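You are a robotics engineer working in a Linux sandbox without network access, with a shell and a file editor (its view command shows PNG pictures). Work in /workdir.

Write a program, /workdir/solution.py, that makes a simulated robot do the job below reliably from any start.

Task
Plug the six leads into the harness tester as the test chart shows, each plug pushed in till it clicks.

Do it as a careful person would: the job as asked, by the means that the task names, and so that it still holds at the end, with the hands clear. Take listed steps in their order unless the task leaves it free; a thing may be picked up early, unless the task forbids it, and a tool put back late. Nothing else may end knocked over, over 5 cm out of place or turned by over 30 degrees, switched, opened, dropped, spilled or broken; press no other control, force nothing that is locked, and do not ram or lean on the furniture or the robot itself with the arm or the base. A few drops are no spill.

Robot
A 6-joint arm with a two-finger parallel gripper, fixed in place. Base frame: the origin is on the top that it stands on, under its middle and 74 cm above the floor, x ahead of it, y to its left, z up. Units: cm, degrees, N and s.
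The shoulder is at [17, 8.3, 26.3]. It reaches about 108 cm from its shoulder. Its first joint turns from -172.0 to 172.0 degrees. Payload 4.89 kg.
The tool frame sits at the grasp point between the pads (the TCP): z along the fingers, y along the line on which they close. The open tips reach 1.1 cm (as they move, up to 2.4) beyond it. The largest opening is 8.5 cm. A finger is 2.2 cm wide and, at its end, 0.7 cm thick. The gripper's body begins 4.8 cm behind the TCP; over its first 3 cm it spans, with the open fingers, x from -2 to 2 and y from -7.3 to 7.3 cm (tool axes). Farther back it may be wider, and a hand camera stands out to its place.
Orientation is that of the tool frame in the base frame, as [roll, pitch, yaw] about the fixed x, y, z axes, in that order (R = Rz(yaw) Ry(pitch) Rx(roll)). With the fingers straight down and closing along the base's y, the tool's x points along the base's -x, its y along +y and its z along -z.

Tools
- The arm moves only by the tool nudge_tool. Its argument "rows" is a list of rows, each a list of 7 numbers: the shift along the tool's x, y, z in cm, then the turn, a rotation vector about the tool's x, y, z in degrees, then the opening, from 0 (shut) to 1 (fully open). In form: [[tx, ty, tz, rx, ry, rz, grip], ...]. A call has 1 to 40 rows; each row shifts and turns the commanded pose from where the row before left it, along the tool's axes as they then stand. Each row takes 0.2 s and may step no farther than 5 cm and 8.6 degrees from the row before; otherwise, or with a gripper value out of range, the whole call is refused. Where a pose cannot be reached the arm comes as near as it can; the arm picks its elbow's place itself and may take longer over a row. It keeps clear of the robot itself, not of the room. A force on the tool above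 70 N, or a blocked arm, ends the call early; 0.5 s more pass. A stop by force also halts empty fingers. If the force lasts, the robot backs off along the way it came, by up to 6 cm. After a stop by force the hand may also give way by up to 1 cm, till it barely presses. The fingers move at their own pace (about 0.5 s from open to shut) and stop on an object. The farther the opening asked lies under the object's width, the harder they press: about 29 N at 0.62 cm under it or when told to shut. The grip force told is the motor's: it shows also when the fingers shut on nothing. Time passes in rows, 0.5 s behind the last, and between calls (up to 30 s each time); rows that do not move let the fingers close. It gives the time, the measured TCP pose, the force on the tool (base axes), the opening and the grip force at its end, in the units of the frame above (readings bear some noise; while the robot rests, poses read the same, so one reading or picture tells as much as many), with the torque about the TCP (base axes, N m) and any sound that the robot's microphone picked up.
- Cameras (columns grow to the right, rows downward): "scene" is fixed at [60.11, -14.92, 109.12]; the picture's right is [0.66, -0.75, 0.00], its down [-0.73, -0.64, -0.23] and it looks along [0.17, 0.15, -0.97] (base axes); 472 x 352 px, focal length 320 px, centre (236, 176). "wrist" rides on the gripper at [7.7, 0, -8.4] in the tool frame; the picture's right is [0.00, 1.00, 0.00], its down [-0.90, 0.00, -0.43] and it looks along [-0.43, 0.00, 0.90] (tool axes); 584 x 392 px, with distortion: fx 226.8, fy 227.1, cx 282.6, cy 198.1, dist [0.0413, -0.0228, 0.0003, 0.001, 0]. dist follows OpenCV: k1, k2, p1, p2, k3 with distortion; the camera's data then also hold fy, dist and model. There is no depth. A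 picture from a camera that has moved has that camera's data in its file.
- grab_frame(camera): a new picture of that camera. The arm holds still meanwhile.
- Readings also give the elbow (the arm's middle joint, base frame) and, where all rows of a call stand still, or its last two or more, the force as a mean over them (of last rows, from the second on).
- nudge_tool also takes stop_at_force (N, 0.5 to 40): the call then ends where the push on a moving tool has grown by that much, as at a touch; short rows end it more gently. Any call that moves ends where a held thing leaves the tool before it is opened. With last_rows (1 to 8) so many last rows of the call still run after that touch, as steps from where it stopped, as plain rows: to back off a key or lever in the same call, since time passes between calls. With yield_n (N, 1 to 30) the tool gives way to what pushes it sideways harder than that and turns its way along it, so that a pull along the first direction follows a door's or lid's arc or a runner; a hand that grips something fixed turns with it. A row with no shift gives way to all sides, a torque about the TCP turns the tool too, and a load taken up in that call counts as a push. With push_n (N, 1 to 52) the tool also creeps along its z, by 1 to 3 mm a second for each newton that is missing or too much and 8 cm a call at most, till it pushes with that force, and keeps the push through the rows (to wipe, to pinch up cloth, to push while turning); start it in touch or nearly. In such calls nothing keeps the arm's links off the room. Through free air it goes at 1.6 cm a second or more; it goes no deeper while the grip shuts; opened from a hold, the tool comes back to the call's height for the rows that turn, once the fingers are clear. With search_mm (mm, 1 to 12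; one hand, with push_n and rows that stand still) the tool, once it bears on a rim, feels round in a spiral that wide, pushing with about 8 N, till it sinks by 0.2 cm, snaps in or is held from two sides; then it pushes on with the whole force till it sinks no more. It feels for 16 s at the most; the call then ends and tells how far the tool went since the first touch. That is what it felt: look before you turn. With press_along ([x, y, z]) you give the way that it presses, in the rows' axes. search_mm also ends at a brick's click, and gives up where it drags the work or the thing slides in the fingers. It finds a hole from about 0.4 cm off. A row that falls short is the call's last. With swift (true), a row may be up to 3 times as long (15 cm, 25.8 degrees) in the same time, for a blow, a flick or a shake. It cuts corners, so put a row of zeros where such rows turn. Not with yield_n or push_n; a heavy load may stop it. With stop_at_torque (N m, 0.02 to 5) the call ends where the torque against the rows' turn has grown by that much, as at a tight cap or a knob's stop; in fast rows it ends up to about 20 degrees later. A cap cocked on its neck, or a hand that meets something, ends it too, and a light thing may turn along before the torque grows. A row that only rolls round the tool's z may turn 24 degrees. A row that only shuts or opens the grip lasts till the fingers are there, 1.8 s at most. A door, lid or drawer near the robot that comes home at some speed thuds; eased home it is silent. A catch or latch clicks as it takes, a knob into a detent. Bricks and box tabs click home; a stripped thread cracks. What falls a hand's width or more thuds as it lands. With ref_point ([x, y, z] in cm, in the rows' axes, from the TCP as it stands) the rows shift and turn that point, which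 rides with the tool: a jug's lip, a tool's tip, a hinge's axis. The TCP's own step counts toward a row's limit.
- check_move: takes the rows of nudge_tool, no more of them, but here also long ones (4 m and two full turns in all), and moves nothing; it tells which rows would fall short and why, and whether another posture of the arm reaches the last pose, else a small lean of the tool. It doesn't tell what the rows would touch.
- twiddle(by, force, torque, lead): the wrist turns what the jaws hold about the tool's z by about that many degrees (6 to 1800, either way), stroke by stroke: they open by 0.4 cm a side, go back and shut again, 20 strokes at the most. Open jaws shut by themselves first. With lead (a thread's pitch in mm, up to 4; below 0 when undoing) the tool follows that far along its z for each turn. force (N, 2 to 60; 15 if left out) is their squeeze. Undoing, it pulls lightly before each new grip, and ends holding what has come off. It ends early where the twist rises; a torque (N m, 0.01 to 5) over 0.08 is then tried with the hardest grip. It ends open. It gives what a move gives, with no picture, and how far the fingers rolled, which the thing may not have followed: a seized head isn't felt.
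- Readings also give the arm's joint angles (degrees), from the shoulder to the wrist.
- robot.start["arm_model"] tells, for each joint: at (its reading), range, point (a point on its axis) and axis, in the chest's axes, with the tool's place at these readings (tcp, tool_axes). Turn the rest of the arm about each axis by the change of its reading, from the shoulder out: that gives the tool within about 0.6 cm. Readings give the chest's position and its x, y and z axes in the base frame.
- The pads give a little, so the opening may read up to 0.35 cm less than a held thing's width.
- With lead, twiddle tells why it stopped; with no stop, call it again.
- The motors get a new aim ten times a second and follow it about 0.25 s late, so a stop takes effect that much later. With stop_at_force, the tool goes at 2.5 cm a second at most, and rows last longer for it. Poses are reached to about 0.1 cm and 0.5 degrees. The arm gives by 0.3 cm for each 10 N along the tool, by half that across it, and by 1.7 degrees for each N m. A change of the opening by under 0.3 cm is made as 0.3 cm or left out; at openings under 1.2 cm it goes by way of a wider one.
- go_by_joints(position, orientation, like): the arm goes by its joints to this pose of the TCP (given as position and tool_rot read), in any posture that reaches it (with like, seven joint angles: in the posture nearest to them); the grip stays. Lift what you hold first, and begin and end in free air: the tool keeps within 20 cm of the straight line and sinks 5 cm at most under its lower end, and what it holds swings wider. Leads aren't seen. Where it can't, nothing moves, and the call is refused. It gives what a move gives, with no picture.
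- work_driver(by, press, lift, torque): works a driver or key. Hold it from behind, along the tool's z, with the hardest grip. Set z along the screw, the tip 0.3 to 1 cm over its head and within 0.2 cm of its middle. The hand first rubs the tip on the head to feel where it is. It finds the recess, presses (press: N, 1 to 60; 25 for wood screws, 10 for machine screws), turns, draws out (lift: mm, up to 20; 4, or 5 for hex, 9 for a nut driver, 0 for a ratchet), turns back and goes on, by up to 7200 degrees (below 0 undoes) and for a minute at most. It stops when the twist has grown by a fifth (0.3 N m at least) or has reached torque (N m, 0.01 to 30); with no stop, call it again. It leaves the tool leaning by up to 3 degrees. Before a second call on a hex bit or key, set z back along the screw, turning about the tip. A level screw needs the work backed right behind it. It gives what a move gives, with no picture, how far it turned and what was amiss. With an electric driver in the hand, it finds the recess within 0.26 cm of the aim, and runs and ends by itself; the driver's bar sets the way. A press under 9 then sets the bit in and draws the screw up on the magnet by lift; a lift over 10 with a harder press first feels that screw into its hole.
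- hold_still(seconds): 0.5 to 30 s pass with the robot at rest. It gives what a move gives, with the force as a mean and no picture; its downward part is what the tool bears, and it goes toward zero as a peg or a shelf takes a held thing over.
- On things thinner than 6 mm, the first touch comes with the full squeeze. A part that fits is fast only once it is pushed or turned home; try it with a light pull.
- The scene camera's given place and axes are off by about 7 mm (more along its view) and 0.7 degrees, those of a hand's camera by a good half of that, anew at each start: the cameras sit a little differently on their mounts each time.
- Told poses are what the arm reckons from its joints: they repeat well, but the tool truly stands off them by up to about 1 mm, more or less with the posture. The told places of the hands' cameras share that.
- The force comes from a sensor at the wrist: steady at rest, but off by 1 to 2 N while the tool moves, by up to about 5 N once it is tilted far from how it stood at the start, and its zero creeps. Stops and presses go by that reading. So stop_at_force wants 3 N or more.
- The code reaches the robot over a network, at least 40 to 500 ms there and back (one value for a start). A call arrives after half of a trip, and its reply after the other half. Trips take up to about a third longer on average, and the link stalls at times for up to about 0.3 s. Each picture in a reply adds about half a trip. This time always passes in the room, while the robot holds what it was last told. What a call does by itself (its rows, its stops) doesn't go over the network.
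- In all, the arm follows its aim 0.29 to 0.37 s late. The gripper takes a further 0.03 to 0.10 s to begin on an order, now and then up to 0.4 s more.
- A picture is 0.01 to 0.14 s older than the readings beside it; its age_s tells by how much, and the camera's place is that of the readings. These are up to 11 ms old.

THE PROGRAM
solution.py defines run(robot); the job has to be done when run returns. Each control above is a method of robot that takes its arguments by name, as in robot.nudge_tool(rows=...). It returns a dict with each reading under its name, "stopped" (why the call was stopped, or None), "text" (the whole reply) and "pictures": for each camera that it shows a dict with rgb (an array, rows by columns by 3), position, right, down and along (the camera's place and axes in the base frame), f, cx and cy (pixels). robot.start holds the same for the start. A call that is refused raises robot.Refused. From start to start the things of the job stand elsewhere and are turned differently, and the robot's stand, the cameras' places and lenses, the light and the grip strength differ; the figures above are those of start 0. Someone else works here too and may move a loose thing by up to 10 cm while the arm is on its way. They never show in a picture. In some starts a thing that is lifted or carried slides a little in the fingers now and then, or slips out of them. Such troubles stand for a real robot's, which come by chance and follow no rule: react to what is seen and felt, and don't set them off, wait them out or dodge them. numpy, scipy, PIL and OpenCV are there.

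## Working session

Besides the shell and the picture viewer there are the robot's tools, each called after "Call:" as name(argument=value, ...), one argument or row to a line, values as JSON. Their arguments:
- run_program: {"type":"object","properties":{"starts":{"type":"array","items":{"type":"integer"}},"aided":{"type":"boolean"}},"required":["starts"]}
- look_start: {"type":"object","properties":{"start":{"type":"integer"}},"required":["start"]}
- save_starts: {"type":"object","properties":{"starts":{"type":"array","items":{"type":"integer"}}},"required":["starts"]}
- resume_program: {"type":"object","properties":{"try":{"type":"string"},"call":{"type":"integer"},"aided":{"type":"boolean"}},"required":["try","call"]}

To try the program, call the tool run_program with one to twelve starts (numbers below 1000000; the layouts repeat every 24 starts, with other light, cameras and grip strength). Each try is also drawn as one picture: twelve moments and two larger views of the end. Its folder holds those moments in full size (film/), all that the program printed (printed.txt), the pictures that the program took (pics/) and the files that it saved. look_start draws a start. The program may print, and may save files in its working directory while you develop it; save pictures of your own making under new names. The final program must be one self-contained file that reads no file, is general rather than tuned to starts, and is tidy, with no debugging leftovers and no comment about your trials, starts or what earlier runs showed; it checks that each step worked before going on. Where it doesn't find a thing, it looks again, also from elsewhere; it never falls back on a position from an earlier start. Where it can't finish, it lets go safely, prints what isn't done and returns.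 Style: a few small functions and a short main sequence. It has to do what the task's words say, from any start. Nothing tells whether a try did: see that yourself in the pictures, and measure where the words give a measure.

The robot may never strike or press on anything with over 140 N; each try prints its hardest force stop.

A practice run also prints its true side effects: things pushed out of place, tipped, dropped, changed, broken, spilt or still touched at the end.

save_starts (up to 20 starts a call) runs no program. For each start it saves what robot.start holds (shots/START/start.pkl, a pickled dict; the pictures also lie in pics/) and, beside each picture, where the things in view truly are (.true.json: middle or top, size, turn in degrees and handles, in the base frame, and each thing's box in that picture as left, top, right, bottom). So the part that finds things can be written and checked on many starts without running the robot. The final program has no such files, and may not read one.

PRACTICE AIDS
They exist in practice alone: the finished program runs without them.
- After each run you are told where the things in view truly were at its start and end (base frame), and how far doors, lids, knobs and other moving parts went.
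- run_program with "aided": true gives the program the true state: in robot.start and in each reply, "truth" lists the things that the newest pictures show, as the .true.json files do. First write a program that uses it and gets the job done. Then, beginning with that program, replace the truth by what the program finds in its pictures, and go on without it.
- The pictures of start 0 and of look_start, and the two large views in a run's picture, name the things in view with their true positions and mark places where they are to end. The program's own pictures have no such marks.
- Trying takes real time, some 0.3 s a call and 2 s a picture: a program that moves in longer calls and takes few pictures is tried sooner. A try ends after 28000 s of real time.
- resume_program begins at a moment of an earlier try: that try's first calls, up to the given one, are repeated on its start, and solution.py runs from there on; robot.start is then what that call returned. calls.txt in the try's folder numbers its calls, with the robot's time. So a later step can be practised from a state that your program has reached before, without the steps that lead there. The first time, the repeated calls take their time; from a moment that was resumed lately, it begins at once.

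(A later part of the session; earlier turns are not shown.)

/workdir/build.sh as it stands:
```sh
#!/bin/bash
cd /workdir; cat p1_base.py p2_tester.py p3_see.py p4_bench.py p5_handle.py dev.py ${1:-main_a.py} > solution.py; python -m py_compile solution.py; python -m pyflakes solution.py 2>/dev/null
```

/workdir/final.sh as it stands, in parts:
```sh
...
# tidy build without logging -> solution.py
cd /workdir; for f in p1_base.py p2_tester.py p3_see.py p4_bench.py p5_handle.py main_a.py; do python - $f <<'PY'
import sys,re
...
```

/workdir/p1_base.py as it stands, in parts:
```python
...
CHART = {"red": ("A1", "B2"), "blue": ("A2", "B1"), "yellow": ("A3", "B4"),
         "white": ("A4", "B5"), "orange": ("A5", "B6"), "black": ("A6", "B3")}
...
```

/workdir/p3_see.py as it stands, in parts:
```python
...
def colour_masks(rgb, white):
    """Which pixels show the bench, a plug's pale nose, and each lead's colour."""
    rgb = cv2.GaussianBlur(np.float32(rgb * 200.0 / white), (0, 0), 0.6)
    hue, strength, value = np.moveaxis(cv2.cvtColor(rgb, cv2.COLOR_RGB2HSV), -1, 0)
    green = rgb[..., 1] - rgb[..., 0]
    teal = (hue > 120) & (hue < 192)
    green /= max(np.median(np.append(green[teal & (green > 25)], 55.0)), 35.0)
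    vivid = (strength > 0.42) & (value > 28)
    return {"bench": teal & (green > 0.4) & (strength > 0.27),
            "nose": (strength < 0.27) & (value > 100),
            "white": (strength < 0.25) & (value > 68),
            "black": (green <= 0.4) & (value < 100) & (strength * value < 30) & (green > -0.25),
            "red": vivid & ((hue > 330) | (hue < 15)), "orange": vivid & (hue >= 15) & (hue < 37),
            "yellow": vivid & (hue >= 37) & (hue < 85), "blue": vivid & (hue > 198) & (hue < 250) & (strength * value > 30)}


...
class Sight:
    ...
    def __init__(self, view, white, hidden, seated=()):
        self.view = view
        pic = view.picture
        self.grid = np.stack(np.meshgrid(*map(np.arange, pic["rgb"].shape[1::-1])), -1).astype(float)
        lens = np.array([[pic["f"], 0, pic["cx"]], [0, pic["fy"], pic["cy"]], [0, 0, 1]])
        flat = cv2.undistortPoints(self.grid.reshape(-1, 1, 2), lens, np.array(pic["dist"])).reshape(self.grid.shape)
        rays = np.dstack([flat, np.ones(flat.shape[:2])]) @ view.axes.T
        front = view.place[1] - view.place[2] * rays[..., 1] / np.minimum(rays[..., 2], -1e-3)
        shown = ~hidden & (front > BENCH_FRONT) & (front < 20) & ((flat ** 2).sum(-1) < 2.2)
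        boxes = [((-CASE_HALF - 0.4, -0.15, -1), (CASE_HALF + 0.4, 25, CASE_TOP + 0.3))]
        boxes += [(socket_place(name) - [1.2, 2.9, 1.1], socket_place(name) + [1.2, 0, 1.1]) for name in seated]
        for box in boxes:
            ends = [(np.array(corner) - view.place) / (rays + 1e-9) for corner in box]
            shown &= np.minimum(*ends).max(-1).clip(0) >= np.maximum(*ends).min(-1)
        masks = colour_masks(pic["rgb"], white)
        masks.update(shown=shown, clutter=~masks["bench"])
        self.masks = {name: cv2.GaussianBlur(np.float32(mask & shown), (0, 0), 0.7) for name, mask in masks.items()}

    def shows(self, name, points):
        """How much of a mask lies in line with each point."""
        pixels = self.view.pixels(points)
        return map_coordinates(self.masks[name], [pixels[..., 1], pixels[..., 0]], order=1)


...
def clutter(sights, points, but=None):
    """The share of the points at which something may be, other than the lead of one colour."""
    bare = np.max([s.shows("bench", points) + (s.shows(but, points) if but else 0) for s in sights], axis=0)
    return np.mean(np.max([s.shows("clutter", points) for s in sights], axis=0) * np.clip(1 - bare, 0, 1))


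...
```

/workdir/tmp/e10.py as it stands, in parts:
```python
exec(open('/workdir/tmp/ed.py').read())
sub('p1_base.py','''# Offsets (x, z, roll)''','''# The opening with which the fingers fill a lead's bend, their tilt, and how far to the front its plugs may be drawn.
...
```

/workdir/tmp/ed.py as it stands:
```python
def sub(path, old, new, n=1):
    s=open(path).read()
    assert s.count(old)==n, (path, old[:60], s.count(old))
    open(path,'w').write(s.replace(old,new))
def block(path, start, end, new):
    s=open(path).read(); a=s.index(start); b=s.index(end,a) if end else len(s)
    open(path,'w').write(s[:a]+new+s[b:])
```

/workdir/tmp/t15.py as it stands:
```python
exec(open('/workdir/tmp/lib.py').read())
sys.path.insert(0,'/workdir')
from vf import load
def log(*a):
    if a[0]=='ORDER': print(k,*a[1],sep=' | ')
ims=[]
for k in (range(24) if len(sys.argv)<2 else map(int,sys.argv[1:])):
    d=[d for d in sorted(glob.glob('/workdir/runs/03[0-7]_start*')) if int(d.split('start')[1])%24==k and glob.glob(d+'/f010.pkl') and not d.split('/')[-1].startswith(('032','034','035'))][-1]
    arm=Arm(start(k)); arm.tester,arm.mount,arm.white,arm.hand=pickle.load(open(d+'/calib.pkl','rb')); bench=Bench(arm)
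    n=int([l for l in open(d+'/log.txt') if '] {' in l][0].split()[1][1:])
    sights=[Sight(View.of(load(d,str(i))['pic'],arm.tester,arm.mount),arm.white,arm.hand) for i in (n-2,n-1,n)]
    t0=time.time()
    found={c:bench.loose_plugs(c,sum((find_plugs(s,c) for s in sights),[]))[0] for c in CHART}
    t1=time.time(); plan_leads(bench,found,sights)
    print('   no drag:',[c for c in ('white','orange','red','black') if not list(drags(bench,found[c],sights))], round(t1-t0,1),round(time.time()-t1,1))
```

View /workdir/tmp/a.png

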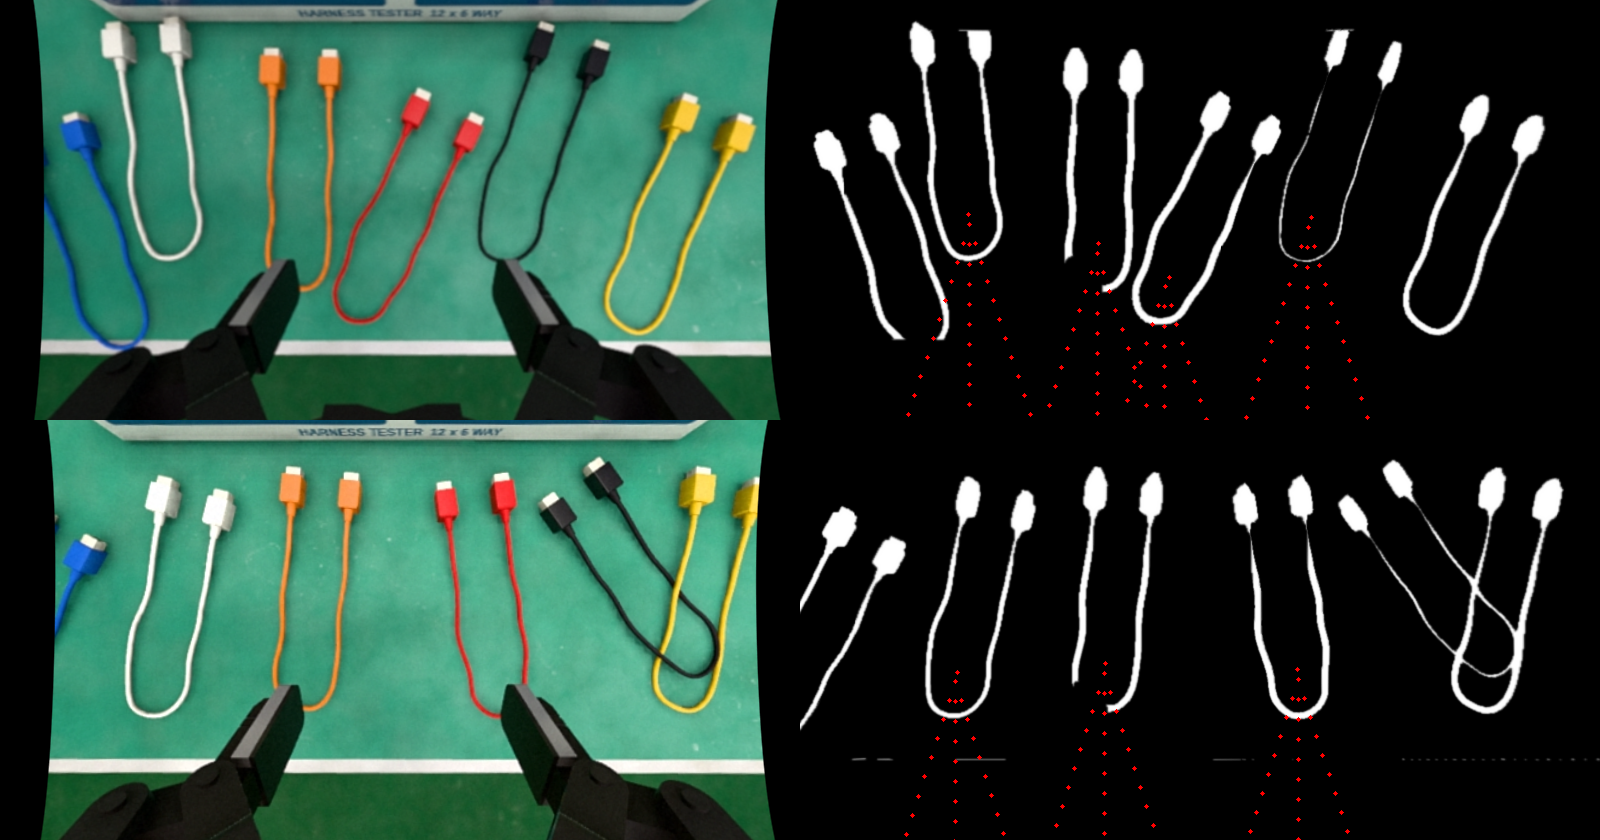

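```bash
cd /workdir && cat > tmp/e11.py <<'EOF'
exec(open('/workdir/tmp/ed.py').read())
sub('p3_see.py','''        masks.update(shown=shown, clutter=~masks["bench"])
''','''        masks.update({f"about {colour}": cv2.dilate(np.uint8(masks[colour]), np.ones((5, 5))) > 0 for colour in CHART},
                     shown=shown, clutter=~masks["bench"])
''')
sub('p3_see.py','(s.shows(but, points) if but else 0)','(s.shows(f"about {but}", points) if but else 0)')
EOF
python tmp/e11.py; python tmp/t16.py 6 15 | sed 's/np.float32//g' | cut -c1-260; python tmp/t15.py
```

```text
6 white [((0.21), -27.0, -5.0), ((0.22), -27.0, -7.0), ((0.46), -27.0, -9.0), ((0.79), -27.0, -11.0), ((0.89), -27.0, -13.0), ((0.96), -27.0, -15.0), ((1.09), -27.0, -17.0), ((1.21), -27.0, -19.0), ((1.42), -26.0, -21.0), ((1.78), -26.0, -23.0), ((0.26), -27.0
6 orange [((0.22), -13.0, -8.0), ((0.23), -13.0, -10.0), ((0.24), -13.0, -12.0), ((0.25), -13.0, -14.0), ((0.26), -13.0, -16.0), ((0.3), -13.0, -18.0), ((0.44), -13.0, -20.0), ((0.62), -13.0, -22.0), ((0.83), -13.0, -24.0), ((0.27), -13.0, -7.0), ((0.28), -13.
6 red [((0.21), 6.0, -13.0), ((0.22), 5.0, -15.0), ((0.23), 5.0, -17.0), ((0.24), 4.0, -18.0), ((0.25), 4.0, -20.0), ((0.26), 3.0, -22.0), ((0.27), 3.0, -24.0), ((0.26), 6.0, -14.0), ((0.27), 5.0, -15.0), ((0.28), 4.0, -17.0), ((0.29), 3.0, -19.0), ((0.3), 3.0
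6 black [((0.21), 18.0, -7.0), ((0.22), 18.0, -8.0), ((0.23), 17.0, -10.0), ((0.24), 17.0, -12.0), ((0.25), 17.0, -14.0), ((0.26), 16.0, -16.0), ((0.27), 16.0, -18.0), ((0.28), 16.0, -20.0), ((0.29), 15.0, -22.0), ((0.3), 15.0, -24.0), ((0.26), 18.0, -7.0), ((
15 white [((0.21), -18.0, -9.0), ((0.22), -19.0, -11.0), ((0.25), -19.0, -13.0), ((0.26), -19.0, -15.0), ((0.27), -19.0, -17.0), ((0.28), -20.0, -19.0), ((0.29), -20.0, -21.0), ((0.3), -20.0, -23.0), ((0.26), -18.0, -10.0), ((0.27), -19.0, -12.0), ((0.29), -19
15 orange [((0.23), -5.0, -8.0), ((0.24), -5.0, -10.0), ((0.25), -5.0, -12.0), ((0.26), -6.0, -14.0), ((0.27), -6.0, -16.0), ((0.28), -6.0, -18.0), ((0.29), -6.0, -20.0), ((0.31), -6.0, -22.0), ((0.33), -6.0, -24.0), ((0.28), -5.0, -8.0), ((0.29), -5.0, -10.0)
15 red [((0.21), 5.0, -9.0), ((0.22), 5.0, -11.0), ((0.23), 5.0, -13.0), ((0.24), 5.0, -15.0), ((0.25), 6.0, -17.0), ((0.26), 6.0, -19.0), ((0.27), 6.0, -21.0), ((0.28), 6.0, -23.0), ((0.26), 5.0, -9.0), ((0.27), 5.0, -10.0), ((0.29), 5.0, -12.0), ((0.3), 5.0,
15 black []
0 | red 0.0 | black 0.0 | yellow 0.0 | white 1.0 | orange 0.5 drag(0.5 to [ -3. -22.]) | blue 0.0
   no drag: ['white', 'black'] 5.5 1.4
1 | white 0.0 | orange 1.0 | red 1.0 drag(1.0 to [  5. -24.]) | blue 0.0 | yellow 0.1 | black 0.2 drag(0.2 to [  8. -21.])
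   no drag: [] 6.1 2.1
2 | yellow 0.0 | black 0.0 | white 1.2 | orange 1.8 drag(0.6 to [ -4. -19.]) | red 0.5 drag(0.4 to [ 12. -23.]) | blue 0.0
   no drag: ['white', 'black'] 4.2 1.5
3 | red 0.0 | black 0.0 | yellow 0.0 | white 0.2 drag(0.2 to [-16. -17.]) | orange 0.7 drag(0.7 to [ -4. -23.]) | blue 0.0
   no drag: [] 5.2 2.2
4 | black 0.0 | orange 0.0 | yellow 0.9 | white 0.0 | blue 0.0 | red 2.1 drag(0.7 to [  7. -23.])
   no drag: ['orange', 'black'] 4.0 1.1
5 | red 0.0 | yellow 0.0 | black 0.0 | white 1.5 drag(0.3 to [-12. -20.]) | orange 0.5 drag(0.5 to [ -8. -21.]) | blue 0.0
   no drag: ['black'] 6.5 3.2
6 | orange 0.0 | yellow 0.0 | white 0.0 | red 0.3 drag(0.3 to [  4. -20.]) | blue 0.0 | black 0.3 drag(0.3 to [ 15. -22.])
   no drag: [] 4.2 1.8
7 | yellow 0.0 | white 0.0 | red 0.3 drag(0.3 to [  4. -21.]) | black 0.0 | orange 0.3 drag(0.3 to [ -3. -21.]) | blue 0.0
   no drag: ['white', 'black'] 3.9 1.2
8 | orange 0.0 | yellow 0.0 | white 1.2 | red 0.9 drag(0.9 to [  7. -21.]) | blue 0.0 | black 0.3 drag(0.3 to [ 18. -21.])
   no drag: [] 3.7 2.4
9 | orange 0.0 | yellow 0.0 | white 0.0 | red 1.2 drag(1.1 to [  3. -19.]) | blue 0.0 | black 1.8 drag(0.6 to [ 18. -20.])
   no drag: [] 4.4 1.9
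10 | orange 0.0 | red 2.2 | yellow 0.0 | white 0.3 drag(0.3 to [-16. -17.]) | blue 0.2 drag(0.2 to [-34. -11.]) | black 0.2 drag(0.2 to [ 18. -18.])
   no drag: [] 4.6 1.7
11 | orange 0.0 | white 0.0 | red 0.3 drag(0.3 to [  3. -21.]) | blue 0.0 | yellow 0.0 | black 0.1
   no drag: ['black'] 4.6 1.9
12 | red 0.0 | orange 1.8 drag(0.6 to [  2. -19.]) | yellow 0.0 | white 0.3 drag(0.3 to [-14. -18.]) | blue 0.0 | black 0.3 drag(0.3 to [  6. -20.])
   no drag: [] 4.7 2.0
13 | orange 0.0 | black 2.2 | white 0.0 | red 3.0 drag(1.4 to [  5. -24.]) | blue 0.0 | yellow 0.0
   no drag: ['black'] 4.2 1.7
14 | orange 0.0 | yellow 0.0 | white 0.0 | red 0.3 drag(0.3 to [ 12. -19.]) | blue 0.0 | black 0.3 drag(0.3 to [ 22. -19.])
   no drag: [] 6.4 1.9
15 | red 0.0 | black 0.0 | yellow 1.2 | white 0.3 drag(0.3 to [-19. -15.]) | orange 0.3 drag(0.3 to [ -6. -20.]) | blue 0.0
   no drag: ['black'] 4.2 1.8
16 | red 0.0 | black 0.0 | yellow 0.0 | white 0.3 drag(0.3 to [-18. -17.]) | orange 0.3 drag(0.3 to [ -3. -19.]) | blue 0.0
   no drag: ['black'] 3.9 1.4
17 | red 0.0 | yellow 0.0 | black 0.0 | white 0.3 drag(0.3 to [-18. -20.]) | orange 0.3 drag(0.3 to [ -2. -21.]) | blue 0.0
   no drag: [] 3.4 1.6
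18 | red 0.0 | yellow 0.0 | white 0.2 drag(0.2 to [-24. -12.]) | orange 0.3 drag(0.3 to [ -6. -21.]) | blue 0.0 | black 1.2
   no drag: ['red'] 5.0 1.5
19 | orange 0.0 | yellow 0.0 | white 0.0 | red 0.3 drag(0.3 to [  4. -20.]) | blue 1.2 | black 0.3 drag(0.3 to [ 20. -19.])
   no drag: ['white'] 4.7 2.5
20 | red 0.0 | black 0.0 | yellow 0.0 | white 0.3 drag(0.3 to [-14. -21.]) | orange 0.5 drag(0.5 to [-11. -21.]) | blue 0.0
   no drag: [] 3.9 1.9
21 | red 0.0 | yellow 0.0 | black 0.1 | white 0.2 drag(0.2 to [-20. -15.]) | orange 0.3 drag(0.3 to [ -3. -21.]) | blue 0.0
   no drag: [] 5.0 1.8
22 | orange 0.0 | yellow 0.0 | white 0.0 | red 0.3 drag(0.3 to [  3. -21.]) | blue 0.0 | black 0.3 drag(0.3 to [ 20. -16.])
   no drag: [] 3.4 1.9
23 | red 0.0 | yellow 0.0 | black 0.0 | white 0.3 drag(0.3 to [-16. -18.]) | orange 0.6 drag(0.6 to [ -4. -23.]) | blue 0.0
   no drag: [] 4.8 3.0
```

```bash
cd /workdir && ./build.sh && mkdir -p old/v8a && cp p?_*.py main_a.py dev.py old/v8a/
```

```text
(no output)
```

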